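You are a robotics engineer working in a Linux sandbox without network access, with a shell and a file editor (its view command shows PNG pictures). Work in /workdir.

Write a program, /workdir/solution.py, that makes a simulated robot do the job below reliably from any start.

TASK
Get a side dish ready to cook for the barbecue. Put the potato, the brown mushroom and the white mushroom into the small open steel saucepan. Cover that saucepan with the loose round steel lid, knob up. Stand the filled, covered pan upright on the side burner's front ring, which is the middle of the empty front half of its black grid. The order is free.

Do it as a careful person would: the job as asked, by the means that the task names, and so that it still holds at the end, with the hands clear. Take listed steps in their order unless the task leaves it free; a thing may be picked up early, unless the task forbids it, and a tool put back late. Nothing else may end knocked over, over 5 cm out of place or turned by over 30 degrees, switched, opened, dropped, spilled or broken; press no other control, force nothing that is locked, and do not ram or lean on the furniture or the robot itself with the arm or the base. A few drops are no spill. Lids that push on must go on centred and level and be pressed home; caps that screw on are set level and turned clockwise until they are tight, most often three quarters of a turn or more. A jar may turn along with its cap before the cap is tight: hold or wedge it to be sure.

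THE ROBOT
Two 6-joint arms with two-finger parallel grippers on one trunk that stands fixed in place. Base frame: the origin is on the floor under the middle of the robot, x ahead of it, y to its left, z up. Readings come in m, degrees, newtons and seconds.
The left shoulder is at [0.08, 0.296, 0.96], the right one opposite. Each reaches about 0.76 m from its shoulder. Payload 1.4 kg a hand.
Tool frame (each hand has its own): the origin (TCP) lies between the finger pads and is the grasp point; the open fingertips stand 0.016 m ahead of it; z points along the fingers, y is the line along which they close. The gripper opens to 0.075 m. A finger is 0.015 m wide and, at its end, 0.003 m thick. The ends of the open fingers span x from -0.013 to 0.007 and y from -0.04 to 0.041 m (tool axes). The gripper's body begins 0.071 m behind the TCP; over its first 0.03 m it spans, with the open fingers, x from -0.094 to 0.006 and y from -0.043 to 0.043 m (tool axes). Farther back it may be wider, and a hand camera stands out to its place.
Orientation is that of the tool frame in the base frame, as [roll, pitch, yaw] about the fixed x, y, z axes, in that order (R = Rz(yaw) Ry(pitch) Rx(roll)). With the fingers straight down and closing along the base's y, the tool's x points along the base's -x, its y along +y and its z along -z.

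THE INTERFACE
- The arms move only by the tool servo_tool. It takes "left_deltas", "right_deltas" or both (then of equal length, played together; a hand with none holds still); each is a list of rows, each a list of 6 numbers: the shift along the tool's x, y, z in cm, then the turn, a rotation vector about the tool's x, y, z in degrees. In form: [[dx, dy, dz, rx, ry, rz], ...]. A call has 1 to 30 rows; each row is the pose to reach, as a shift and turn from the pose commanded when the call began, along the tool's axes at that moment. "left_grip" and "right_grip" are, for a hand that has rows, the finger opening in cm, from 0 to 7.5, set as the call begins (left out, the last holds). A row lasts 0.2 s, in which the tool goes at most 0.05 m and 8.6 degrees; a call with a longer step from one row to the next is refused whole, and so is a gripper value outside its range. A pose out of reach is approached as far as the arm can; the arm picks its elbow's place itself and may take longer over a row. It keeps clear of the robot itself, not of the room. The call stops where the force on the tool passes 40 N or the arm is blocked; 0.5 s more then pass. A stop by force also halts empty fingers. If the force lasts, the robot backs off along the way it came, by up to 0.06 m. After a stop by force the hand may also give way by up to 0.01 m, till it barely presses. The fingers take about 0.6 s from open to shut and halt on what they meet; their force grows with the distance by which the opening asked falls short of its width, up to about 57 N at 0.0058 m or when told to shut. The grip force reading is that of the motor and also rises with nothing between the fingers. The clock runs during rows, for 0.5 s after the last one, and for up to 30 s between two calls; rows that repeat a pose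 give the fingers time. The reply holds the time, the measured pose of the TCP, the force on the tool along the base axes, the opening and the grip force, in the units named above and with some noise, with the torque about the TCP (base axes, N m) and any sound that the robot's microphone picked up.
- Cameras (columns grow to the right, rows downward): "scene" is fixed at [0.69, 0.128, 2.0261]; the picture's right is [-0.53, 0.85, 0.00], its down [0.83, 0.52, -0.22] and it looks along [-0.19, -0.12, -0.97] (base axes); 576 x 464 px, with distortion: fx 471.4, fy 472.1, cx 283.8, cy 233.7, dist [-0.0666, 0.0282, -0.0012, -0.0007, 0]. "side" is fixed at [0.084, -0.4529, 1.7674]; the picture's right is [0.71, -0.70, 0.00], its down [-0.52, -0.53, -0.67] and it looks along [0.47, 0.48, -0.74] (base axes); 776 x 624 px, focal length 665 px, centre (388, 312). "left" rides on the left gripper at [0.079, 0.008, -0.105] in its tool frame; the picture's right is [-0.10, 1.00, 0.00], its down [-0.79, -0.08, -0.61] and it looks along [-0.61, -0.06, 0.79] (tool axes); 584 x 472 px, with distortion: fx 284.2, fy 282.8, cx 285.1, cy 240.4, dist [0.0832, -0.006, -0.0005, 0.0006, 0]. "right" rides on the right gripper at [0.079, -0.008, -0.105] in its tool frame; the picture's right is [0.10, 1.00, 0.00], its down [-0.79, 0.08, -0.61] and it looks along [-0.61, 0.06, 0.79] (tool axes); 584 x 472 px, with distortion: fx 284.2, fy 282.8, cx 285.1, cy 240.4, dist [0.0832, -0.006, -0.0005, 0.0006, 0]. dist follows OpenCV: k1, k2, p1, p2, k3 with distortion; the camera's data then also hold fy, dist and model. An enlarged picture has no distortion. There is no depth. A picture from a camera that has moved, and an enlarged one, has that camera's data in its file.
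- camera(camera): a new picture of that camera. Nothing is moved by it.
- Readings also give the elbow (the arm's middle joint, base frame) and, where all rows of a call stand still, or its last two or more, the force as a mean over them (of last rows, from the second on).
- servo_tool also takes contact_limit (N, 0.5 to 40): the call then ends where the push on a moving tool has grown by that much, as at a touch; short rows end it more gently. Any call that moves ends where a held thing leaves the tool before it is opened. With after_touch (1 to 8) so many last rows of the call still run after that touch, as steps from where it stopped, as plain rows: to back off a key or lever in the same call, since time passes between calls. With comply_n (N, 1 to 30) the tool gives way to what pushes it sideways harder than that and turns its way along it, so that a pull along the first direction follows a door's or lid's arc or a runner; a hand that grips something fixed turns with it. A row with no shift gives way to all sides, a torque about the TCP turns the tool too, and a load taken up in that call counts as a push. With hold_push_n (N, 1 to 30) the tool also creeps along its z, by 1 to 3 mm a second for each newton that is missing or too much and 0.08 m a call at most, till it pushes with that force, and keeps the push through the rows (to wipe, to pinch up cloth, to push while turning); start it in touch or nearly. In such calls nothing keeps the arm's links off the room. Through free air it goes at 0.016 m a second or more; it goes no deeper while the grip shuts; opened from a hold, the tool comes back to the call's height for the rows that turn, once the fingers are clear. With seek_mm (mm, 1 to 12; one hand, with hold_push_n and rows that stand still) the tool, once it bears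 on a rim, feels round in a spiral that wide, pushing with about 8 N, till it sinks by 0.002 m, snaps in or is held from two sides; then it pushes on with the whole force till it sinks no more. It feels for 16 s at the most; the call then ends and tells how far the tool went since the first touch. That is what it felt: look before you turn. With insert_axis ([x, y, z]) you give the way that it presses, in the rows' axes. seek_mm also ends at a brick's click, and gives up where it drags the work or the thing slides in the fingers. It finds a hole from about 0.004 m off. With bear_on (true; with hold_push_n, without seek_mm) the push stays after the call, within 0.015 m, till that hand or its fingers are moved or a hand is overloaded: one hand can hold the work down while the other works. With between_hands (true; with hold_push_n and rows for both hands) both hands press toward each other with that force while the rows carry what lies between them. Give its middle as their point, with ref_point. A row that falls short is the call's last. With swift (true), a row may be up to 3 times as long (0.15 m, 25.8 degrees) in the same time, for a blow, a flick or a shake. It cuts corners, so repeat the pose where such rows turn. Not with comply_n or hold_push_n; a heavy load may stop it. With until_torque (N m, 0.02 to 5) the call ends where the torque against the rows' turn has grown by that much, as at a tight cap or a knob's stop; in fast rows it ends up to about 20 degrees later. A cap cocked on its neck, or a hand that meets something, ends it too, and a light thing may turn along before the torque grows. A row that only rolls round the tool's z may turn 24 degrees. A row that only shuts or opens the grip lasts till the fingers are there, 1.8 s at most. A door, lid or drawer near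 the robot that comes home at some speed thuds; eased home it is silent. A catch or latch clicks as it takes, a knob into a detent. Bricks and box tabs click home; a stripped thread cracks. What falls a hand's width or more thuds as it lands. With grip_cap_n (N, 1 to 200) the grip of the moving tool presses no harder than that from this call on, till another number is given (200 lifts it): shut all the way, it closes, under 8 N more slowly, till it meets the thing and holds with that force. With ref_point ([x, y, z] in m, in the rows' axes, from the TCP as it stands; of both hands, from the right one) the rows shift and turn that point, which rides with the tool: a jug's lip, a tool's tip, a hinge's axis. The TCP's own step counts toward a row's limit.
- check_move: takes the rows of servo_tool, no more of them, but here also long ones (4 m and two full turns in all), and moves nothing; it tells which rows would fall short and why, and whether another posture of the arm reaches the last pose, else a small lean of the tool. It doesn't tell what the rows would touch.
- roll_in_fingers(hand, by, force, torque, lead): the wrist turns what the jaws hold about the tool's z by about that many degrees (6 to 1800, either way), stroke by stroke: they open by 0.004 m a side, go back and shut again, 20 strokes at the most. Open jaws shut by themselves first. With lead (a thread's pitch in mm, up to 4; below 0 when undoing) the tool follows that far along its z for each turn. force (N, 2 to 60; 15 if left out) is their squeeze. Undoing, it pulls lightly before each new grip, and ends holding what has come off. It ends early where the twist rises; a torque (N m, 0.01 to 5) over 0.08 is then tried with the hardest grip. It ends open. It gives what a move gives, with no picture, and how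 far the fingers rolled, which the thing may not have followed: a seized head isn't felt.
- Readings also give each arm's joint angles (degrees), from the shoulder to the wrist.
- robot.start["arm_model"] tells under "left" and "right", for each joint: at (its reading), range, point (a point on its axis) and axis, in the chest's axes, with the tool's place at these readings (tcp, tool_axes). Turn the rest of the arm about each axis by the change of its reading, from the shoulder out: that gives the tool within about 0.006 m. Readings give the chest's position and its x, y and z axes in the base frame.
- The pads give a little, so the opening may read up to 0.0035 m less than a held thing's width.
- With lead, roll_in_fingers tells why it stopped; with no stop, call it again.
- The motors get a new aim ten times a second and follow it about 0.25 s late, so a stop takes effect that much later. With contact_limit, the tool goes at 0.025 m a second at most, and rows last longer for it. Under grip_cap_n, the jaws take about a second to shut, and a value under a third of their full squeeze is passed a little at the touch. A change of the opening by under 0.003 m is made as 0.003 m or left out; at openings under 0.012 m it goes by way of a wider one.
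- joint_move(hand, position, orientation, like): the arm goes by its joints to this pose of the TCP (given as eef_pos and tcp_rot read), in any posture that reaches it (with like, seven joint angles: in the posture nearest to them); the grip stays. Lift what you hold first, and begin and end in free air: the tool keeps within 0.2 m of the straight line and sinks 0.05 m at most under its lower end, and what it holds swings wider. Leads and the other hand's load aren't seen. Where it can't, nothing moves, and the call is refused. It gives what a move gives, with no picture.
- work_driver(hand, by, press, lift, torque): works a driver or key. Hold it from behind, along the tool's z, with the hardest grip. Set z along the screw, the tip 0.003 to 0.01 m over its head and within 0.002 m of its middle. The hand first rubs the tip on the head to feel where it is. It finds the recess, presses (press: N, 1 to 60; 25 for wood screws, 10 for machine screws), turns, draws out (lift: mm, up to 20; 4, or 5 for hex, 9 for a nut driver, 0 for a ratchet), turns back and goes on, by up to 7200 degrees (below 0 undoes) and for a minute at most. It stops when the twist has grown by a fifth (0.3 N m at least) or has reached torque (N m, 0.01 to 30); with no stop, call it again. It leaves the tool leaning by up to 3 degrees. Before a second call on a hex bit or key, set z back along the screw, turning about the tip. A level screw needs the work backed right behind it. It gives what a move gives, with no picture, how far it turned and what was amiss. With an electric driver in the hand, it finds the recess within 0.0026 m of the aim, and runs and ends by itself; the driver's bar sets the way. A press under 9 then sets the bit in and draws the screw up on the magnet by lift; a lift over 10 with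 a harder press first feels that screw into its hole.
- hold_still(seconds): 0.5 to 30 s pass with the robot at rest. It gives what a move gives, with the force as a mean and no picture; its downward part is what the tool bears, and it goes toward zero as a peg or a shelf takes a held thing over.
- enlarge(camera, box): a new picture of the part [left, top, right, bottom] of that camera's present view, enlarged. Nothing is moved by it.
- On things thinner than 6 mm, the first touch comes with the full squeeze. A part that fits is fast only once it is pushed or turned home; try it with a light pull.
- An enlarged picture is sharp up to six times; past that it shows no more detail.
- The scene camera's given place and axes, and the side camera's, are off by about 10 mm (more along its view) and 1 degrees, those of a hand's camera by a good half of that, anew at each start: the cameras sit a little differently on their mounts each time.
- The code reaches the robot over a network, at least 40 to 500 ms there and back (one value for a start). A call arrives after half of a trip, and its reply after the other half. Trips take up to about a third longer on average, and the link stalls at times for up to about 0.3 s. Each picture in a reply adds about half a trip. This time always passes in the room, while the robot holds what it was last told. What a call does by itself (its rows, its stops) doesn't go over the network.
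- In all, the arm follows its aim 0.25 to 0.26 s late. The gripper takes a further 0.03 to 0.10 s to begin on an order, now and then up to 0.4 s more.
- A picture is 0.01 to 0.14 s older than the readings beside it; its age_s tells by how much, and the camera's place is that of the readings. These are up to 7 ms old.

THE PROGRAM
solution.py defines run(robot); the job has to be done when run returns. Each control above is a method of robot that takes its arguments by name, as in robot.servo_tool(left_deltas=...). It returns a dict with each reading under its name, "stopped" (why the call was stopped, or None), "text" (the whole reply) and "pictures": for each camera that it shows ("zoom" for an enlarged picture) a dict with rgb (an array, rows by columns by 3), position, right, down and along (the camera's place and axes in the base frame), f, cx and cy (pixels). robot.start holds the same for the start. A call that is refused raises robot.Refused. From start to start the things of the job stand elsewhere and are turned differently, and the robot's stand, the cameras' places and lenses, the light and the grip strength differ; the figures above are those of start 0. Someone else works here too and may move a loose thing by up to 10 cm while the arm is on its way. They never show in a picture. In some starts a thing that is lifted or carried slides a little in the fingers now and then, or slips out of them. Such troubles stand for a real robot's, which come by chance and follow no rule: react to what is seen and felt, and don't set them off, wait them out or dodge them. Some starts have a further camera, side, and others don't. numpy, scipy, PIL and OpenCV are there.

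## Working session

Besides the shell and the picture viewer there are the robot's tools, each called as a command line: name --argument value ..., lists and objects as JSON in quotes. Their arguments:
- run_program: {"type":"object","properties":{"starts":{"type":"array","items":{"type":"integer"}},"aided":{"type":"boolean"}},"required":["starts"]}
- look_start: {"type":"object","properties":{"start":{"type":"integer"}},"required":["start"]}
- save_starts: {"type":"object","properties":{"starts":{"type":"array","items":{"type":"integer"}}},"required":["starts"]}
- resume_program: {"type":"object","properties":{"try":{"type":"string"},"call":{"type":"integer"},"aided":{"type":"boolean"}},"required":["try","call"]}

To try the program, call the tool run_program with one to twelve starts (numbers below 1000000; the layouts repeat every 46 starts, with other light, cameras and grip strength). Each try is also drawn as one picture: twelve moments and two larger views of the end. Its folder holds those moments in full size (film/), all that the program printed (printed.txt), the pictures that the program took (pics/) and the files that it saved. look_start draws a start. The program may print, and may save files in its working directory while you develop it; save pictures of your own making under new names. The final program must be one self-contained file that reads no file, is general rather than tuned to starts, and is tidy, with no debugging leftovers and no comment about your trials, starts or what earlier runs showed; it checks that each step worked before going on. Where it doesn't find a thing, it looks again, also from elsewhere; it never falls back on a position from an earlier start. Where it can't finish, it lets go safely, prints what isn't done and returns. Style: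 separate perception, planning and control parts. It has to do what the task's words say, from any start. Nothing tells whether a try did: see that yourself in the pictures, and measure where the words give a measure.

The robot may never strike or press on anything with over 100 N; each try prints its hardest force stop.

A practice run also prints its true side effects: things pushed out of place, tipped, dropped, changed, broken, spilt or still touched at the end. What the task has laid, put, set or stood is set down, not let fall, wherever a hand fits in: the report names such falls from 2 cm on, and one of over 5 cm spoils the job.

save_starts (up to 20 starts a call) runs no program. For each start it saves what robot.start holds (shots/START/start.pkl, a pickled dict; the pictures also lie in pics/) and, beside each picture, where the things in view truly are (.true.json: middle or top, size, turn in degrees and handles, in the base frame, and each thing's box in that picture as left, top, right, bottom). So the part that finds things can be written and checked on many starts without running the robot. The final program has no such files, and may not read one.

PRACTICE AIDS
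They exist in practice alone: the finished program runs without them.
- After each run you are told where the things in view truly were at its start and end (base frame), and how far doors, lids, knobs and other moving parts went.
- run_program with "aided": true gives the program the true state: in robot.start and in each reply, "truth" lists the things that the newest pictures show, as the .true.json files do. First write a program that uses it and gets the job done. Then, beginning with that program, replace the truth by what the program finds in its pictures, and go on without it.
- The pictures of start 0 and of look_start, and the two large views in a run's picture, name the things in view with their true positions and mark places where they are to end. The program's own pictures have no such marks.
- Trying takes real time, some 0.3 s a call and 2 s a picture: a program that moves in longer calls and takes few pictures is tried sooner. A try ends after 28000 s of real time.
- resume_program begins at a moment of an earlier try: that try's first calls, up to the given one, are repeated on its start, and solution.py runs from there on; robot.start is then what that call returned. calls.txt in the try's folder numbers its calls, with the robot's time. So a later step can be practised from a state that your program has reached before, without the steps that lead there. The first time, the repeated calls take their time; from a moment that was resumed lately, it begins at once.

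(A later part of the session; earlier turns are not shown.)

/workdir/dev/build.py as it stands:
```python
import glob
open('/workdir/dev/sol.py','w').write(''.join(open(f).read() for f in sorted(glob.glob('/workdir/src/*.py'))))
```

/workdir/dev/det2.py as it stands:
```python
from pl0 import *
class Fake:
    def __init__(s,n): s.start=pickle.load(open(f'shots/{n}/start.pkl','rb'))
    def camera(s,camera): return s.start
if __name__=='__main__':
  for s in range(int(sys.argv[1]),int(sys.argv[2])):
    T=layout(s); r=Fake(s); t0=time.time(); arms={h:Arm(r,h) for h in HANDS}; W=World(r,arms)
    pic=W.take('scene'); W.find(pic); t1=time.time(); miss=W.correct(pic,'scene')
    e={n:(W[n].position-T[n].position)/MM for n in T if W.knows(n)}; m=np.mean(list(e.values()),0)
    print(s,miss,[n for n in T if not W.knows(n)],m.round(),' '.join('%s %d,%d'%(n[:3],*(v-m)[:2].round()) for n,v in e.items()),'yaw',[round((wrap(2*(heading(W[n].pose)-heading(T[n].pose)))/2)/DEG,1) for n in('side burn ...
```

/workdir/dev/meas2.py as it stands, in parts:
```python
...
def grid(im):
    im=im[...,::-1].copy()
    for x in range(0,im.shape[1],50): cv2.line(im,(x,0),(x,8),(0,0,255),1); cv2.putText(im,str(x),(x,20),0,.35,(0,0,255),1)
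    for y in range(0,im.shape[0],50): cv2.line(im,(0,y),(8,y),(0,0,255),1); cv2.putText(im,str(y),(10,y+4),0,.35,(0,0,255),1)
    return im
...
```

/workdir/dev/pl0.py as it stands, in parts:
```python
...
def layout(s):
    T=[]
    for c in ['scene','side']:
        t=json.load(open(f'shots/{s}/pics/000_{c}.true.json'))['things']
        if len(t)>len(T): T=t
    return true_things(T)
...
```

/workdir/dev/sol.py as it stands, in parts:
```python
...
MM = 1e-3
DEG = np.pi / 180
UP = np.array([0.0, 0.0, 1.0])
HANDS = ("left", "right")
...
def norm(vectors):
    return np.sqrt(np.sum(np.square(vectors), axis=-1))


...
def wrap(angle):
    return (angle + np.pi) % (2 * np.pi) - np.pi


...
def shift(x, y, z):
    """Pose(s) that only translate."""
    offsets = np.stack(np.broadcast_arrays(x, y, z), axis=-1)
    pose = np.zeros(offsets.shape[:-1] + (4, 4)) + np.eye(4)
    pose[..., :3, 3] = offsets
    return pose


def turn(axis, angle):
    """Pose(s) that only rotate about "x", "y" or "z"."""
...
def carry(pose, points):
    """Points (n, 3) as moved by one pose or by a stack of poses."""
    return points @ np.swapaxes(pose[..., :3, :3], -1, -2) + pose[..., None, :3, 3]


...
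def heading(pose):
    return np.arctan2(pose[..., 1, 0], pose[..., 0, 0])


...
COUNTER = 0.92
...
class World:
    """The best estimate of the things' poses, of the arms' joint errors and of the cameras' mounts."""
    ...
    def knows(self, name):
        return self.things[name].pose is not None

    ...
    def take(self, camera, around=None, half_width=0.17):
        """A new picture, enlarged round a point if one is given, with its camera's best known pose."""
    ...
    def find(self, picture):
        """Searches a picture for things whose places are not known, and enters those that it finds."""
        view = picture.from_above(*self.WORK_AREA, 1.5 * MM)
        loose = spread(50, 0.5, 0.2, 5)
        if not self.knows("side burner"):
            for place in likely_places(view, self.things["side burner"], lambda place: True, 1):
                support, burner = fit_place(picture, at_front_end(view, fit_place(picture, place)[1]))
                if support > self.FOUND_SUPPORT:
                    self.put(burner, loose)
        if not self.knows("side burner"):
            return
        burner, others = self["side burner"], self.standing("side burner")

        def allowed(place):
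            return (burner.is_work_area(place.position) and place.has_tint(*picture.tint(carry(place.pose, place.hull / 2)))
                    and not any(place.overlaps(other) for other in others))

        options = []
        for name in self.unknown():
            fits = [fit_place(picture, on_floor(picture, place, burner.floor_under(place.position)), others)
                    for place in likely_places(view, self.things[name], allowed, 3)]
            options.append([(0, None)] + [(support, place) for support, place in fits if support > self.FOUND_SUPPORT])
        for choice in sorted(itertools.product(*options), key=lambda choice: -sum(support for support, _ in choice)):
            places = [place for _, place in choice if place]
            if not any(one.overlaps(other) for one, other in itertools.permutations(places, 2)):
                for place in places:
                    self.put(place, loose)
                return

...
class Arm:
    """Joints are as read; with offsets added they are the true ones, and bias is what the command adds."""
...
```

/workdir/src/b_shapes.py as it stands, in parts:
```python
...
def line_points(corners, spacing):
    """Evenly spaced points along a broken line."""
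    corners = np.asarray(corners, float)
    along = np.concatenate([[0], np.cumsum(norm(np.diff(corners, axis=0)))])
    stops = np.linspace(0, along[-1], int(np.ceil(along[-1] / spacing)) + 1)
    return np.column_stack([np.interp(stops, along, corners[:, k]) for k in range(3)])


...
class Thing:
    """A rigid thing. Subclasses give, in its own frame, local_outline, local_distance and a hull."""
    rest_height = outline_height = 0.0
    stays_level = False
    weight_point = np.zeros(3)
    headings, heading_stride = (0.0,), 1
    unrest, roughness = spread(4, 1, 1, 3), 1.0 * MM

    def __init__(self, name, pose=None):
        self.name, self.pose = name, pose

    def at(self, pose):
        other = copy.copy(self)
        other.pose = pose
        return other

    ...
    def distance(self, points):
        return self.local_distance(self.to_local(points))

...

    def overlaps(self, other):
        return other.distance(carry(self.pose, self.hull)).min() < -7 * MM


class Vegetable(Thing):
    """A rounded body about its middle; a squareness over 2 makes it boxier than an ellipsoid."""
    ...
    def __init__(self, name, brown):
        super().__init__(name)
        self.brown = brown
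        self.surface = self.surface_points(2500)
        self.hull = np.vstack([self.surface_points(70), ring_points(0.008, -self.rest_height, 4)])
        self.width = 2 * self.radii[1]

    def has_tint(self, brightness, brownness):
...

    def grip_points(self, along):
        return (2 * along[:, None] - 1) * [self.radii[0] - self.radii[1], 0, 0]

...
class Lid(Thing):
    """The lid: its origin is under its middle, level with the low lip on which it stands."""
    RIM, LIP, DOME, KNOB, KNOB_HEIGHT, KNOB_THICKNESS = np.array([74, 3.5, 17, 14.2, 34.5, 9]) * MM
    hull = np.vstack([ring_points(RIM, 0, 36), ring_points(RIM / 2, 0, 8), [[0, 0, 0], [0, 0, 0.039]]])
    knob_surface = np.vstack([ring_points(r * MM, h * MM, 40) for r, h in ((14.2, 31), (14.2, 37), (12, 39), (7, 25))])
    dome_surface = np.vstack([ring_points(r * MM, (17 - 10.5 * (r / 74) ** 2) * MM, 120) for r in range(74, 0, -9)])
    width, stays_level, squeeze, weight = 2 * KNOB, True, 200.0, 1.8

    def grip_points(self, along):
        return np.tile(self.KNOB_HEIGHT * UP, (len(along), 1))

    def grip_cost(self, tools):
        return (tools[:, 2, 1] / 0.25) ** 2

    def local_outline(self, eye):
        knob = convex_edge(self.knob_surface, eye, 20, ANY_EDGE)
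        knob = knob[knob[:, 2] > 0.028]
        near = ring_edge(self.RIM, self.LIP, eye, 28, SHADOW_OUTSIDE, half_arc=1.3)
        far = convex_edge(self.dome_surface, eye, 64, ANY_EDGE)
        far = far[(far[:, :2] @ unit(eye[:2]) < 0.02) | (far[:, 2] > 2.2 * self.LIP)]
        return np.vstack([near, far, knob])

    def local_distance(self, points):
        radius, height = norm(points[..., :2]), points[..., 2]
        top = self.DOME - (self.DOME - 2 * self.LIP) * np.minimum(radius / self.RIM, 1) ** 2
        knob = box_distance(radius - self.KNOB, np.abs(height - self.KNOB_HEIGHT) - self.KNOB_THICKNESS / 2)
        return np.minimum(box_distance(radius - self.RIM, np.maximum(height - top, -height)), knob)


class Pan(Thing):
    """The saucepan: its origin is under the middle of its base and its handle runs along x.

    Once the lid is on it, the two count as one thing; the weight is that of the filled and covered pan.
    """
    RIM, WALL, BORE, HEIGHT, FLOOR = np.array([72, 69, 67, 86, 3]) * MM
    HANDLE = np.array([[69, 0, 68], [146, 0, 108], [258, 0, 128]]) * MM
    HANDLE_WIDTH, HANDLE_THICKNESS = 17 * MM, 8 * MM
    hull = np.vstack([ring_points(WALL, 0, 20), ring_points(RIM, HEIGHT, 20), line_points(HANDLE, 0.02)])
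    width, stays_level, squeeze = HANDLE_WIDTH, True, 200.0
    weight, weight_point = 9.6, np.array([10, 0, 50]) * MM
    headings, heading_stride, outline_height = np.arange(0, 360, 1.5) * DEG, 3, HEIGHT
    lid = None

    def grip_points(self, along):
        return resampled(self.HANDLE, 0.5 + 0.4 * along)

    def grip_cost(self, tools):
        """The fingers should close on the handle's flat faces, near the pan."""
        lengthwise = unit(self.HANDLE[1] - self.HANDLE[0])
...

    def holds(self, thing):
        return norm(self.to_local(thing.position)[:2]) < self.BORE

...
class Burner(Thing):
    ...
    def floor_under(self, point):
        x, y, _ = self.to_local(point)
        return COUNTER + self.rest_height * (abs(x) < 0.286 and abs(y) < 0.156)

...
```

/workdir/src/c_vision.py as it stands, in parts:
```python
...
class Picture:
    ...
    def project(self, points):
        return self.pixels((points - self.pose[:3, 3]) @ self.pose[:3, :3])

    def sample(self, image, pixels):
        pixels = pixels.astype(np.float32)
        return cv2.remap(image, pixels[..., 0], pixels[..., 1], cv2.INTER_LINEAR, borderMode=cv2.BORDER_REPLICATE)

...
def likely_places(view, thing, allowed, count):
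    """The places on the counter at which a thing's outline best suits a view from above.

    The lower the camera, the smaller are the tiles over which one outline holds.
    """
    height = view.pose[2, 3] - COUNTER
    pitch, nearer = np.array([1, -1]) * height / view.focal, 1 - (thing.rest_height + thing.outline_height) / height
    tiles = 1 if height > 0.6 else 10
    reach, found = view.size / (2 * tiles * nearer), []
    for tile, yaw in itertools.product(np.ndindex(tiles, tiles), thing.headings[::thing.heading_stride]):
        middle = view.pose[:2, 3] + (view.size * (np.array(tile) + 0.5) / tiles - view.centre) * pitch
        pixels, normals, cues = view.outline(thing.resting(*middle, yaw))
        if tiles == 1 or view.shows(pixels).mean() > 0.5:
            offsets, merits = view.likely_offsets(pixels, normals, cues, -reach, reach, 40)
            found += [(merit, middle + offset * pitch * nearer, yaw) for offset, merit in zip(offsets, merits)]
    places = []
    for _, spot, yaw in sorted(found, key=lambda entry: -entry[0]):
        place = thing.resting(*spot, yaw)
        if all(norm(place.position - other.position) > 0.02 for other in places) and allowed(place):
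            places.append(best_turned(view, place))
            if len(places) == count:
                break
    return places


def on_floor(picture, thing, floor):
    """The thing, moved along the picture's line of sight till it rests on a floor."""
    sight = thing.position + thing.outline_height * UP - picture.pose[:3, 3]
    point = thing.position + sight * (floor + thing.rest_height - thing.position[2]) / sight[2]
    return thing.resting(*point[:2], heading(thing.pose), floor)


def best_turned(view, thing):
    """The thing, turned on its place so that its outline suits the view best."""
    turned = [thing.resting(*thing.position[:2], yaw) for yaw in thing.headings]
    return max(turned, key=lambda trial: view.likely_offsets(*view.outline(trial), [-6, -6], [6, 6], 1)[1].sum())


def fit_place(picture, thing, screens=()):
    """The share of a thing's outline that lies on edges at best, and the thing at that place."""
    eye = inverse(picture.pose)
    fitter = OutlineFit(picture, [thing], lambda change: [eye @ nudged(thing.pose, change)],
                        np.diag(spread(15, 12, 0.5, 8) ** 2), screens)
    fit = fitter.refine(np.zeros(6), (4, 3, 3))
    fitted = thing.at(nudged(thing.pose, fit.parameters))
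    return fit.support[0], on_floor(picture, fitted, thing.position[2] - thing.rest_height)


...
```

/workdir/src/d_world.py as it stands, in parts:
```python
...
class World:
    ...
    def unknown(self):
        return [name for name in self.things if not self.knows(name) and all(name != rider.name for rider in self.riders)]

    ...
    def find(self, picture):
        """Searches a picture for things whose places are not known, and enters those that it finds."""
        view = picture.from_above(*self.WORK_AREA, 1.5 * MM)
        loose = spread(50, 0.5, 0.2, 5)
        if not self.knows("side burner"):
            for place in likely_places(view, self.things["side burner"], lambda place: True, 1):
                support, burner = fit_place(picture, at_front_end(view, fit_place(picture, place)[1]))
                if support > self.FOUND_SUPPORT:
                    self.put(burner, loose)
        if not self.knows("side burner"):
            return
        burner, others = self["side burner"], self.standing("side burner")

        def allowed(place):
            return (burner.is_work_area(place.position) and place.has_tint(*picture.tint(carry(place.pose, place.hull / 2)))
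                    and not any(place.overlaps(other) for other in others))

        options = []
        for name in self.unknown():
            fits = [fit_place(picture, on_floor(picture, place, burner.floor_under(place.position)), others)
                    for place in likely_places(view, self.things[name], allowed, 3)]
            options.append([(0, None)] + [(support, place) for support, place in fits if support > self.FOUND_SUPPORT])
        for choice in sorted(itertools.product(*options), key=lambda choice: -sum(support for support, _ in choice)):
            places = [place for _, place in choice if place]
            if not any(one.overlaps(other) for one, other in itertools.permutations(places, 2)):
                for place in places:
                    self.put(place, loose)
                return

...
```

```bash
cd /workdir; python3 - <<'E'
p='src/c_vision.py'; s=open(p).read()
s=s.replace("            places.append(best_turned(view, place))\n","            places.append(along_handle(view, place) if isinstance(thing, Pan) else place)\n")
a=s.index("def best_turned"); b=s.index("def fit_place")
s=s[:a]+'''def along_handle(view, pan):
    """The pan, turned on its place so that its handle lies on the clearest bright strip that leaves it."""
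    line, yaws = line_points(Pan.HANDLE, 6 * MM)[3:-1], np.arange(0, 360, 1.5) * DEG
    strip = (line[:, None] + np.arange(-24, 25, 2)[:, None] * [0, MM, 0]).reshape(-1, 3)
    pixels = view.project(carry(shift(*pan.position) @ turn("z", yaws), strip))
    light = view.sample(view.channels[..., 0], pixels).reshape(len(yaws), len(line), -1)
    light = (light[:, :-2] + light[:, 1:-1] + light[:, 2:]) / 3
    ridges = (light[..., 5:-7] + light[..., 6:-6] + light[..., 7:-5]) / 3 - np.maximum(light[..., :-12], light[..., 12:])
    merits = np.clip(ridges, -0.1, 0.25).mean(axis=1)
    return pan.at(shift(*pan.position) @ turn("z", yaws[np.argmax(merits[:, 3:-3].max(axis=1) + 0.2 * merits[:, 6])]))


'''+s[b:]
s=s.replace("thing.headings[::thing.heading_stride]","thing.headings")
open(p,'w').write(s)
p='src/b_shapes.py'; s=open(p).read()
s=s.replace("    headings, heading_stride = (0.0,), 1\n","    headings = (0.0,)\n")
s=s.replace("headings, heading_stride, outline_height = np.arange(0, 360, 1.5) * DEG, 3, HEIGHT","headings, outline_height, footprint = np.arange(0, 360, 4.5) * DEG, HEIGHT, RIM")
s=s.replace('''        return other.distance(carry(self.pose, self.hull)).min() < -7 * MM
''','''        return norm((self.position - other.position)[:2]) < 0.8 * (self.footprint + other.footprint)
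''')
s=s.replace("        self.width = 2 * self.radii[1]\n","        self.width, self.footprint = 2 * self.radii[1], self.radii[1]\n")
s=s.replace("    width, stays_level, squeeze, weight = 2 * KNOB, True, 200.0, 1.8\n","    width, footprint, stays_level, squeeze, weight = 2 * KNOB, RIM, True, 200.0, 1.8\n")
s=s.replace('''    def grip_points(self, along):
        return (2 * along''','''    def overlaps(self, other):
        return super().overlaps(other) and not (isinstance(other, Pan) and other.distance(self.position + MM * UP) > 0.018)

    def grip_points(self, along):
        return (2 * along''')
s=s.replace('''    def holds(self, thing):''','''    def overlaps(self, other):
        return other.overlaps(self)

    def holds(self, thing):''')
open(p,'w').write(s)
p='src/d_world.py'; s=open(p).read()
s=s.replace("itertools.permutations(places, 2)","itertools.combinations(places, 2)")
open(p,'w').write(s)
E
python3 dev/build.py; cat > dev/det6.py <<'E'
from det2 import *
import sol
old=sol.fit_place; C=[]
def fp(pic,t,*a): o=old(pic,t,*a); C.append(o); return o
sol.fit_place=fp
for s in range(int(sys.argv[1]),int(sys.argv[2])):
    T=layout(s); r=Fake(s); arms={h:Arm(r,h) for h in HANDS}; W=World(r,arms); C.clear()
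    pic=W.take('scene'); W.find(pic); out=[]
    for n in T:
        c=[(norm(t.position-T[n].position)<.045,sup) for sup,t in C if t.name==n]
        out.append('%s %2d/%2d%s'%(n[:3],100*max([v for g,v in c if g]+[0]),100*max([v for g,v in c if not g]+[0]),' ' if W.knows(n) and norm(W[n].position-T[n].position)<.045 else '!'))
    print('%2d'%s,' '.join(sorted(out)),'%.1f'%(wrap(heading(W['saucepan'].pose)-heading(T['saucepan'].pose))/DEG) if W.knows('saucepan') else '')
E
(python3 dev/det6.py 0 18 > /tmp/a.txt & python3 dev/det6.py 18 36 > /tmp/b.txt; wait); paste /tmp/a.txt /tmp/b.txt
```

```text
 0 bro 94/47  lid 79/55  pot 94/37  sau 77/68  sid 84/ 0  whi 97/46  -0.7	18 bro 93/39  lid 81/48  pot 86/33  sau 71/47  sid 90/ 0  whi 91/ 0  0.5
 1 bro 97/47  lid 92/55  pot 96/39  sau 81/58  sid 92/ 0  whi 99/30  1.2	19 bro 72/44  lid 75/52  pot 75/35  sau 72/45  sid 83/ 0  whi 87/ 0  0.2
 2 bro 98/38  lid 73/57  pot 84/42  sau 71/55  sid 80/ 0  whi 94/42  -0.2	20 bro 98/45  lid 87/58  pot 93/40  sau 75/77  sid 92/ 0  whi 99/ 0  -0.6
 3 bro 95/55  lid 78/66  pot 83/37  sau 82/48  sid 95/ 0  whi 95/ 0  -0.7	21 bro 97/40  lid 78/52  pot 91/38  sau 71/65  sid 89/85  whi 98/31  0.6
 4 bro 98/46  lid 82/61  pot 78/40  sau 79/68  sid 90/ 0  whi 95/ 0  -0.0	22 bro 96/45  lid 84/54  pot 93/37  sau 76/58  sid 92/ 0  whi 93/35  0.9
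 5 bro 97/48  lid 78/57  pot 82/44  sau 77/56  sid 92/94  whi 79/ 0  -0.0	23 bro 97/45  lid 81/59  pot 91/38  sau 88/62  sid 88/ 0  whi 98/25  0.1
 6 bro 83/53  lid 79/57! pot 90/34  sau 58/81! sid 83/ 0  whi 92/ 0  -21.1	24 bro 66/46  lid 80/54  pot 86/ 0  sau 74/47  sid 81/ 0  whi 89/ 0  -0.3
 7 bro 94/46  lid 82/51  pot 88/43  sau 77/62  sid 91/ 0  whi 83/20  -0.1	25 bro 97/44  lid 86/55  pot 89/42  sau 78/59  sid 91/ 0  whi 97/20  0.3
 8 bro 96/48  lid 74/55  pot 94/35  sau 82/53  sid 84/ 0  whi 97/44  -0.8	26 bro 96/43  lid 80/53  pot 93/37  sau 70/51  sid 81/ 0  whi 93/52  -2.0
 9 bro 93/46  lid 70/55  pot 92/39  sau 61/ 0  sid 89/ 0  whi 93/ 0  -0.4	27 bro 99/45  lid 78/52  pot 93/38  sau 71/72  sid 89/ 0  whi 97/28  0.3
10 bro 86/43  lid 81/50  pot 89/35  sau 72/56  sid 92/ 0  whi 82/ 0  0.7	28 bro 97/47  lid 80/54  pot 88/39  sau 72/42  sid 92/ 0  whi 90/22  -0.4
11 bro 73/45  lid 61/55  pot 83/36  sau 71/49  sid 85/ 0  whi 83/ 0  -1.2	29 bro 88/41  lid 74/53  pot 86/33  sau 73/47  sid 82/ 0  whi 88/50  -0.5
12 bro 97/53  lid 79/60  pot 90/41  sau 77/72  sid 90/ 0  whi 69/ 0  -0.5	30 bro 95/37  lid 80/55  pot 85/38  sau 79/57  sid 79/ 0  whi 97/47  -1.2
13 bro 91/54  lid 75/55  pot 86/ 0  sau 74/50  sid 90/90  whi 88/21  -1.6	31 bro 96/41  lid 75/58  pot 84/39  sau 79/64  sid 79/ 0  whi 93/49  0.4
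14 bro 96/43  lid 71/51  pot 92/36  sau 66/44  sid 84/ 0  whi 90/46  -0.6	32 bro 95/44  lid 79/51  pot 91/40  sau 76/50  sid 91/ 0  whi 95/39  -0.2
15 bro 94/44  lid 79/50  pot 85/38  sau 69/64  sid 84/ 0  whi 94/45  -1.2	33 bro 99/44  lid 84/57  pot 90/36  sau 77/67  sid 92/91  whi 98/16  -0.1
16 bro 94/50  lid 78/62  pot 86/35  sau 77/75  sid 91/ 0  whi 85/39  -0.1	34 bro 83/50  lid 80/47  pot 91/31  sau 66/46  sid 92/ 0  whi 81/ 0  0.7
17 bro 97/45  lid 77/57  pot 84/43  sau 81/52  sid 79/ 0  whi 95/47  -1.1	35 bro 88/42  lid 75/52  pot 93/36  sau 69/49  sid 86/ 0  whi 92/ 0  -1.7
```

```bash
cd /workdir; python3 - <<'E'
p='src/c_vision.py'; s=open(p).read()
a=s.index("def along_handle"); b=s.index("def fit_place")
s=s[:a]+'''def along_handle(view, pan):
    """How clear the best bright strip is that leaves a pan, and the pan turned so that it is its handle."""
    line, yaws = line_points(Pan.HANDLE, 6 * MM)[3:-1], np.arange(0, 360, 1.5) * DEG
    strip = (line[:, None] + np.arange(-24, 25, 2)[:, None] * [0, MM, 0]).reshape(-1, 3)
    poses = shift(*pan.position) @ turn("z", yaws)
    light = view.sample(view.channels[..., 0], view.project(carry(poses, strip))).reshape(len(yaws), len(line), -1)
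    light = (light[:, :-2] + light[:, 1:-1] + light[:, 2:]) / 3
    ridges = (light[..., 5:-7] + light[..., 6:-6] + light[..., 7:-5]) / 3 - np.maximum(light[..., :-12], light[..., 12:])
    merits = np.clip(ridges, -0.1, 0.25).mean(axis=1)
    merits = merits[:, 3:-3].max(axis=1) + 0.2 * merits[:, 6]
    return merits.max(), pan.at(poses[np.argmax(merits)])


'''+s[b:]
s=s.replace("places.append(along_handle(view, place) if isinstance(thing, Pan) else place)","places.append(place)")
open(p,'w').write(s)
p='src/d_world.py'; s=open(p).read()
a=s.index("        options = []\n"); b=s.index("        for choice in sorted(")
s=s[:a]+'''        def rated(place):
            """A pan needs a handle, and any outline finds some edges on the grid."""
            floor = burner.floor_under(place.position)
            handle, place = along_handle(view, place) if isinstance(place, Pan) else (0.1, place)
            support, place = fit_place(picture, on_floor(picture, place, floor), others)
            return support + handle - 0.1 - 0.15 * (floor > COUNTER), place

        options = []
        for name in self.unknown():
            fits = map(rated, likely_places(view, self.things[name], allowed, 3))
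            options.append([(0, None)] + [(merit, place) for merit, place in fits if merit > self.FOUND_SUPPORT])
'''+s[b:]
s=s.replace("key=lambda choice: -sum(support for support, _ in choice)","key=lambda choice: -sum(merit for merit, _ in choice)")
open(p,'w').write(s)
E
python3 dev/build.py; (python3 dev/det6.py 0 18 > /tmp/a.txt & python3 dev/det6.py 18 36 > /tmp/b.txt; wait); cat /tmp/a.txt /tmp/b.txt | grep -c '!'; grep '^ 6' /tmp/a.txt
```

```text
0
 6 bro 83/53  lid 79/57  pot 90/34  sau 58/81  sid 83/ 0  whi 92/ 0  -5.2
```

run_program --starts '[2,6,13,1]' --aided true

```text
start 2: the program ran to its end; ended at 451 s after 213 calls; force stops 0; side effects: none; picture: runs/013_start2/film.png
truly, at the start (base frame, m): mushroom middle [0.488, 0.118, 0.942], turned -45.0 degrees; small saucepan middle [0.441, -0.013, 0.986], turned -167.0 degrees; mushroom middle [0.566, 0.136, 0.942], turned -45.0 degrees; potato middle [0.557, -0.134, 0.946], turned -45.0 degrees; small saucepan lid middle [0.667, -0.237, 0.939], turned -138.0 degrees; front ring top [0.528, 0.368, 0.948], turned -77.0 degrees; side burner igniter button middle [0.355, 0.353, 0.828], slid to -0.0 (shut 0.0, open 0.005); rear ring knob middle [0.355, 0.289, 0.766], turned to 0.0 degrees (shut 0.0, open 180.0); front ring knob middle [0.327, 0.41, 0.761], turned to 0.0 degrees (shut 0.0, open 180.0); side burner drip tray middle [0.533, 0.379, 0.65], slid to 0.0 (shut 0.0, open 0.36); pan support middle [0.696, 0.417, 0.911], turned -77.0 degrees
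truly, at the end (base frame, m): mushroom middle [0.509, 0.336, 0.972], turned 74.0 degrees; small saucepan middle [0.585, 0.293, 1.014], turned -54.0 degrees; mushroom middle [0.567, 0.346, 0.976], turned 64.0 degrees; potato middle [0.521, 0.389, 0.978], turned -173.0 degrees; small saucepan lid middle [0.529, 0.366, 1.054], turned 4.0 degrees; front ring top [0.528, 0.368, 0.948], turned -77.0 degrees; side burner igniter button middle [0.355, 0.353, 0.828], slid to -0.0 (shut 0.0, open 0.005); rear ring knob middle [0.355, 0.289, 0.766], turned to 0.0 degrees (shut 0.0, open 180.0); front ring knob middle [0.327, 0.41, 0.761], turned to 0.0 degrees (shut 0.0, open 180.0)
truly, parts that move: side burner igniter button slides from 0 (shut) to 5 (open) mm: -0 at the start, -0 to -0 on the way, -0 at the end; rear ring knob turns from 0 (shut) to 180 (open) degrees: 0 at the start, 0 to 0 on the way, 0 at the end; front ring knob turns from 0 (shut) to 180 (open) degrees: 0 at the start, 0 to 0 on the way, 0 at the end; side burner drip tray slides from 0 (shut) to 360 (open) mm: 0 at the start, 0 to 0 on the way, 0 at the end
12 PLAN r P PotatoIntoPan 4
59 PLAN l B MushroomIntoPan 7
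97 PLAN l W MushroomIntoPan 7
136 PLAN r L OnPan 1
174 PLAN l S OnRing 0
cpu 111 clock 449.4 calls 214

start 6: the program ran to its end; ended at 384 s after 212 calls; force stops 0; side effects: none; picture: runs/013_start6/film.png
truly, at the start (base frame, m): mushroom middle [0.453, 0.082, 0.942], turned -45.0 degrees; small saucepan middle [0.406, -0.049, 0.986], turned -167.0 degrees; mushroom middle [0.531, 0.1, 0.942], turned -45.0 degrees; potato middle [0.612, -0.161, 0.946], turned -120.0 degrees; small saucepan lid middle [0.68, -0.33, 0.939], turned 132.0 degrees; front ring top [0.493, 0.333, 0.948], turned -77.0 degrees; side burner igniter button middle [0.319, 0.318, 0.828], slid to -0.0 (shut 0.0, open 0.005); front ring knob middle [0.292, 0.375, 0.761], turned to 0.0 degrees (shut 0.0, open 180.0); rear ring knob middle [0.32, 0.254, 0.766], turned to 0.0 degrees (shut 0.0, open 180.0); pan support middle [0.661, 0.382, 0.911], turned -77.0 degrees
truly, at the end (base frame, m): mushroom middle [0.543, 0.325, 0.972], turned 52.0 degrees; small saucepan middle [0.551, 0.257, 1.014], turned -59.0 degrees; mushroom middle [0.5, 0.297, 0.972], turned 56.0 degrees; potato middle [0.498, 0.353, 0.978], turned 30.0 degrees; small saucepan lid middle [0.505, 0.332, 1.054], turned -68.0 degrees; front ring top [0.493, 0.332, 0.948], turned -77.0 degrees; rear ring knob middle [0.32, 0.254, 0.766], turned to 0.0 degrees (shut 0.0, open 180.0); front ring knob middle [0.292, 0.375, 0.761], turned to 0.0 degrees (shut 0.0, open 180.0); pan support middle [0.661, 0.382, 0.911], turned -77.0 degrees
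truly, parts that move: side burner igniter button slides from 0 (shut) to 5 (open) mm: -0 at the start, -0 to -0 on the way, -0 at the end; front ring knob turns from 0 (shut) to 180 (open) degrees: 0 at the start, 0 to 0 on the way, 0 at the end; rear ring knob turns from 0 (shut) to 180 (open) degrees: 0 at the start, 0 to 0 on the way, 0 at the end; side burner drip tray slides from 0 (shut) to 360 (open) mm: 0 at the start, 0 to 0 on the way, 0 at the end
11 PLAN r P PotatoIntoPan 1
54 PLAN l W MushroomIntoPan 6
94 PLAN l B MushroomIntoPan 10
129 PLAN r L OnPan 1
169 PLAN l S OnRing 0
cpu 119 clock 383.6 calls 213

start 13: the program ran to its end; ended at 467 s after 228 calls; force stops 0; side effects: none; picture: runs/013_start13/film.png
truly, at the start (base frame, m): mushroom middle [0.488, 0.047, 0.942], turned -45.0 degrees; small saucepan middle [0.441, -0.084, 0.986], turned -167.0 degrees; mushroom middle [0.566, 0.065, 0.942], turned -45.0 degrees; potato middle [0.557, -0.204, 0.946], turned -45.0 degrees; small saucepan lid middle [0.764, -0.327, 0.939], turned 176.0 degrees; front ring top [0.528, 0.297, 0.948], turned -77.0 degrees; side burner igniter button middle [0.355, 0.283, 0.828], slid to -0.0 (shut 0.0, open 0.005); rear ring knob middle [0.355, 0.219, 0.766], turned to 0.0 degrees (shut 0.0, open 180.0); front ring knob middle [0.327, 0.34, 0.761], turned to 0.0 degrees (shut 0.0, open 180.0); side burner drip tray middle [0.533, 0.309, 0.65], slid to 0.0 (shut 0.0, open 0.36); pan support middle [0.696, 0.346, 0.911], turned -77.0 degrees
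truly, at the end (base frame, m): mushroom middle [0.499, 0.277, 0.973], turned 11.0 degrees; small saucepan middle [0.443, 0.273, 1.014], turned -161.0 degrees; mushroom middle [0.527, 0.341, 0.972], turned -17.0 degrees; potato middle [0.555, 0.294, 0.978], turned 78.0 degrees; small saucepan lid middle [0.526, 0.302, 1.054], turned -98.0 degrees; front ring top [0.528, 0.297, 0.948], turned -77.0 degrees; side burner igniter button middle [0.355, 0.283, 0.828], slid to -0.0 (shut 0.0, open 0.005); front ring knob middle [0.327, 0.34, 0.761], turned to 0.0 degrees (shut 0.0, open 180.0); rear ring knob middle [0.355, 0.219, 0.766], turned to 0.0 degrees (shut 0.0, open 180.0)
truly, parts that move: side burner igniter button slides from 0 (shut) to 5 (open) mm: -0 at the start, -0 to -0 on the way, -0 at the end; rear ring knob turns from 0 (shut) to 180 (open) degrees: 0 at the start, 0 to 0 on the way, 0 at the end; front ring knob turns from 0 (shut) to 180 (open) degrees: 0 at the start, 0 to 0 on the way, 0 at the end; side burner drip tray slides from 0 (shut) to 360 (open) mm: 0 at the start, 0 to 0 on the way, 0 at the end
12 PLAN r P PotatoIntoPan 2
48 PLAN r B MushroomIntoPan 6
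82 PLAN l W MushroomIntoPan 9
123 PLAN r L OnPan 17
the saucepan is not where it was
162 RECOVER the saucepan is not where it was
186 PLAN l S OnRing 0
cpu 119 clock 465.2 calls 229

start 1: the program ran to its end; ended at 528 s after 281 calls; force stops 0; side effects: none; picture: runs/013_start1/film.png
truly, at the start (base frame, m): mushroom middle [0.578, 0.038, 0.942], turned -90.0 degrees; small saucepan middle [0.453, -0.022, 0.986], turned 148.0 degrees; mushroom middle [0.646, -0.005, 0.942], turned -90.0 degrees; potato middle [0.464, -0.236, 0.946], turned 5.0 degrees; small saucepan lid middle [0.529, -0.397, 0.939], turned -68.0 degrees; front ring top [0.783, 0.187, 0.948], turned -122.0 degrees; side burner igniter button middle [0.651, 0.299, 0.828], slid to -0.0 (shut 0.0, open 0.005); rear ring knob middle [0.606, 0.253, 0.766], turned to 0.0 degrees (shut 0.0, open 180.0)
truly, at the end (base frame, m): mushroom middle [0.778, 0.218, 0.972], turned -54.0 degrees; small saucepan middle [0.659, 0.259, 1.014], turned 166.0 degrees; mushroom middle [0.732, 0.202, 0.973], turned -11.0 degrees; potato middle [0.741, 0.26, 0.978], turned 31.0 degrees; small saucepan lid middle [0.747, 0.238, 1.054], turned -71.0 degrees; front ring top [0.783, 0.187, 0.948], turned -122.0 degrees
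truly, parts that move: side burner igniter button slides from 0 (shut) to 5 (open) mm: -0 at the start, -0 to -0 on the way, -0 at the end; rear ring knob turns from 0 (shut) to 180 (open) degrees: 0 at the start, 0 to 0 on the way, 0 at the end; front ring knob turns from 0 (shut) to 180 (open) degrees: 0 at the start, 0 to 0 on the way, 0 at the end; side burner drip tray slides from 0 (shut) to 360 (open) mm: 0 at the start, 0 to 0 on the way, 0 at the end
10 PLAN r P PotatoIntoPan 1
47 PLAN l B MushroomIntoPan 3
90 PLAN l W MushroomIntoPan 17
128 PLAN r L OnPan 1
145 STOP stopped in row 8 (right hand): the held thing left the tool; the commanded pose is now the measured one
the right arm was stopped
145 RECOVER the right arm was stopped
151 PLAN r L OnPan 1
184 PLAN l S OnRing 8
the side burner is not where it was
213 RECOVER the side burner is not where it was
the side burner is not where it was
220 RECOVER the side burner is not where it was
the side burner is not where it was
226 RECOVER the side burner is not where it was
the side burner is not where it was
232 RECOVER the side burner is not where it was
259 REACH , 1.0901]
left hand out of reach, approached as far as the arm can: row 1 (row 1: the arm is stretched; short by 0.0 m and 4.0 degrees)
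right_eef_pos:
the left arm was stopped
259 RECOVER the left arm was stopped
Traceback (most recent call last):
  File "/workdir/dev/wrap.py", line 99, in guarded
    try: body(spy)
         ~~~~^^^^^
  File "/workdir/dev/sol.py", line 1756, in run
    Job(robot).run()
    ~~~~~~~~~~~~~~^^
  File "/workdir/dev/sol.py", line 1736, in run
    self.survey()
    ~~~~~~~~~~~^^
  File "/workdir/dev/wrap.py", line 34, in <lambda>
    old=getattr(cls,name); setattr(cls,name,lambda *a,**k:f(old,*a,**k))
                                                          ~^^^^^^^^^^^^
  File "/workdir/dev/wrap.py", line 73, in _
    old(self); W=self.world; pan=W['saucepan']
    ~~~^^^^^^
  File "/workdir/dev/sol.py", line 1701, in survey
    raise RuntimeError(f"not found: {world.unknown()}")
RuntimeError: not found: ['brown mushroom']
cpu 123 clock 524.6 calls 282
```

```bash
cd /workdir; for s in 2 6 13; do echo == $s; grep -E "SURVEY true|ABSENT|fingers \(0," runs/013_start$s/dbg.txt | cut -c1-170; done; echo; sed -n '/^123 PLAN/,/^186/p' runs/013_start13/dbg.txt | cut -c1-150
```

```text
== 2
12 SURVEY true pan 532,8,920 y-167 | M -44,110,22 top44 t0 | M 34,128,22 top44 t0 | P 25,-142,26 top53 t0 | L 135,-245,19 top39 t0 | ring -4,360,28
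32   fingers (0, 20.0) -> 0.0659
59 SURVEY true pan 533,7,920 y-167 | M -45,111,22 top44 t0 | M 33,129,22 top44 t0 | P 21,1,30 top57 t0 | L 134,-244,19 top39 t0 | ring -5,361,28
76   fingers (0, 4.0) -> 0.0468
87   look l S89/83(0,0,0) B32/25(0,0,0) W69/41(0,0,0) ABSENT ['brown mushroom']
87   look l B46/23(0,0,0) ABSENT ['brown mushroom']
97 SURVEY true pan 533,7,920 y-167 | M -22,33,24 top62 t48 | M 33,129,22 top44 t0 | P 21,1,30 top57 t0 | L 134,-244,19 top39 t0 | ring -5,361,28
112   fingers (0, 4.0) -> 0.0472
136 SURVEY true pan 532,8,920 y-167 | M -22,32,24 top62 t48 | M -35,-25,28 top60 t23 | P 22,0,30 top57 t0 | L 135,-245,19 top39 t0 | ring -4,360,28
150   fingers (0, 200.0) -> 0.0266
174 SURVEY true pan 532,8,920 y-167 | M -22,32,24 top62 t48 | M -35,-25,28 top60 t23 | P 22,0,30 top57 t0 | L -2,1,106 top125 t0 | ring -4,360,28
188   fingers (0, 200.0) -> 0.0151
213 SURVEY true pan 530,368,948 y-54 | M -21,-32,24 top62 t48 | M 37,-22,28 top61 t24 | P -9,21,30 top57 t0 | L -1,-2,106 top125 t0 | ring -2,0,0
== 6
10   look l S81/56(0,0,0) B52/48(0,0,0) W29/25(0,0,0) ABSENT ['white mushroom']
11 SURVEY true pan 497,-28,920 y-167 | M -44,110,22 top44 t0 | M 34,128,22 top44 t0 | P 115,-133,26 top53 t0 | L 183,-302,19 top39 t0 | ring -4,361,28
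30   fingers (0, 20.0) -> 0.0644
54 SURVEY true pan 496,-29,920 y-168 | M -43,111,22 top44 t0 | M 35,129,22 top44 t0 | P 16,-1,30 top57 t0 | L 184,-301,19 top39 t0 | ring -3,362,28
69   fingers (0, 4.0) -> 0.0467
94 SURVEY true pan 496,-29,920 y-168 | M -43,111,22 top44 t0 | M -37,11,24 top63 t51 | P 16,-1,30 top57 t0 | L 184,-301,19 top39 t0 | ring -3,362,28
110   fingers (0, 4.0) -> 0.0455
129 SURVEY true pan 496,-29,920 y-168 | M -25,-33,46 top78 t29 | M -37,11,24 top63 t51 | P 17,-1,30 top57 t0 | L 184,-301,19 top39 t0 | ring -3,362,28
151   fingers (0, 200.0) -> 0.027
169 SURVEY true pan 496,-29,920 y-168 | M -25,-33,46 top78 t29 | M -37,11,24 top63 t51 | P 17,-1,30 top57 t0 | L -6,-1,106 top126 t0 | ring -3,362,28
186   fingers (0, 200.0) -> 0.0157
212   look s G75/104(0,0,0) S34/28(0,0,0) L94/86(0,0,0) ABSENT ['saucepan']
212   look s S32/56(0,0,0) ABSENT ['saucepan']
212 SURVEY true pan 503,337,948 y-59 | M 40,-12,24 top61 t46 | M -3,-40,24 top63 t51 | P -5,16,30 top57 t0 | L 2,-5,106 top125 t0 | ring -10,-5,0
== 13
12 SURVEY true pan 532,-63,920 y-167 | M -44,110,22 top44 t0 | M 34,128,22 top44 t0 | P 25,-141,26 top53 t0 | L 232,-264,19 top39 t0 | ring -4,360,28
28   fingers (0, 20.0) -> 0.0636
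48 SURVEY true pan 533,-62,920 y-167 | M -45,109,22 top44 t0 | M 33,127,22 top44 t0 | P 22,-11,30 top57 t0 | L 231,-265,19 top39 t0 | ring -5,359,28
62   fingers (0, 4.0) -> 0.0464
82 SURVEY true pan 532,-63,920 y-167 | M -35,-21,25 top65 t56 | M 34,128,22 top44 t0 | P 23,-10,30 top57 t0 | L 232,-264,19 top39 t0 | ring -4,360,28
98   fingers (0, 4.0) -> 0.0464
123 SURVEY true pan 532,-62,920 y-167 | M -35,-22,26 top67 t57 | M -2,38,24 top61 t49 | P 23,-11,30 top57 t0 | L 232,-265,19 top39 t0 | ring -4,359,28
144   fingers (0, 200.0) -> 0.028
145   look r L18/50(0,0,0) ABSENT ['lid']
145   look r L54/45(0,0,0) ABSENT ['lid']
162   look r S16/35(0,0,0) L48/41(0,0,0) ABSENT ['saucepan']
162   look r S23/33(0,0,0) ABSENT ['saucepan']
163   fingers (0, 200.0) -> 0.028
166 SURVEY true pan 532,-62,920 y-167 | M -35,-22,25 top65 t56 | M -3,38,24 top60 t48 | P 23,-11,30 top57 t0 | L -10,1,135 top168 t9 | ring -4,359,28
186 SURVEY true pan 532,-62,920 y-167 | M -35,-22,25 top65 t56 | M -3,38,24 top60 t48 | P 23,-11,30 top57 t0 | L -5,0,106 top125 t0 | ring -4,359,28
201   fingers (0, 200.0) -> 0.0156
228 SURVEY true pan 531,303,948 y-161 | M -32,-26,25 top67 t57 | M -4,38,24 top61 t49 | P 24,-9,30 top57 t0 | L -5,-1,106 top125 t0 | ring -3,-6,0

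123 PLAN r L OnPan 17
123   row -7,60,19 0,8 [ 0.73 -0.01  0.06 -6.28  0.01  0.  ]
124   fingers (np.float64(0.0504),) -> 0.0504
124   way 0.6
126   look r L78/77(10,5,-7) 
127   look s L84/79(-1,0,-2) 
127   replan 24.1
127   way 0.6
130   settle 2,-1,-5,0,0,0 -> 0,0,1,0,0,0
131   look r L64/62(3,2,0) 
132   look s L87/65(0,0,-1) 
132   replan 26.9
134   settle -2,0,-3,0,0,0 -> -1,1,0,0,0,0
135   look r L71/56(2,-3,3) 
139   settle 3,0,9,0,-1,0 -> 4,-1,13,0,-2,0
140   look r L63/51(-1,1,-12) 
143   settle 4,1,2,0,-1,0 -> -4,0,-13,0,2,0
144   fingers (0, 200.0) -> 0.028
145   look r L18/50(0,0,0) ABSENT ['lid']
145   look r L54/45(0,0,0) ABSENT ['lid']
145   replan 0.0
145   way 0.7
148   look r S57/25(2,-2,2) L43/43(5,-4,9) 
149   look s G72/8(0,0,0) L88/40(3,4,1) 
149   replan 0.0
152   settle 2,0,18,2,-3,0 -> 0,0,2,0,0,0
153   look r S77/39(1,0,0) L41/41(0,0,1) 
153   replan 0.0
156   settle 1,1,-9,0,1,0 -> 0,0,0,0,0,0
157   look r S39/36(0,0,0) L44/41(0,1,1) 
157   replan 0.0
161   settle -2,-2,0,0,0,0 -> -1,-2,0,0,0,0
162   look r S16/35(0,0,0) L48/41(0,0,0) ABSENT ['saucepan']
162   look r L48/41(0,1,0) 
162   look r S23/33(0,0,0) ABSENT ['saucepan']
162 RECOVER the saucepan is not where it was
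163   fingers (0, 200.0) -> 0.028
165   look s G91/160(0,0,0) L90/46(-1,2,-1) 
166   look s G70/8(0,0,0) S83/13(1,1,0) L77/47(-1,0,-1) 
166 SURVEY est  pan 539,-59,921 y-166 | L -10,-3,114 | P 24,-12,27 | B -36,-20,47 | W -7,39,51 | ring -1,358,27
166 SURVEY true pan 532,-62,920 y-167 | M -35,-22,25 top65 t56 | M -3,38,24 top60 t48 | P 23,-11,30 top57 t0 | L -10,1,135 top168 t9 | ring -4,359,28
166   way 0.8
168   look r S82/44(-11,8,12) L46/41(0,-1,0) 
169   look s G65/9(0,0,0) S70/36(-1,-1,1) L91/48(-3,-3,1) 
169   replan 0.0
172   settle 2,3,10,1,-2,0 -> 0,1,1,0,0,0
173   look r S78/39(-2,1,1) L40/41(0,0,0) 
173   replan 0.0
175   settle -1,-1,-4,0,0,0 -> 0,-1,-1,0,0,0
176   look r S59/35(0,0,0) L43/41(0,0,0) 
176   replan 0.0
178   settle 1,0,-2,0,0,0 -> 1,0,-1,0,0,0
179   look r S53/33(-1,-2,-2) L39/42(0,0,0) 
181   fingers (np.float64(0.0424),) -> 0.0428
182   way 0.6
185   look s G92/160(0,0,0) S80/40(0,0,0) L85/86(-1,-1,0) 
186   look s G71/8(0,0,0) S70/23(0,1,0) L84/85(0,0,-1) 
```

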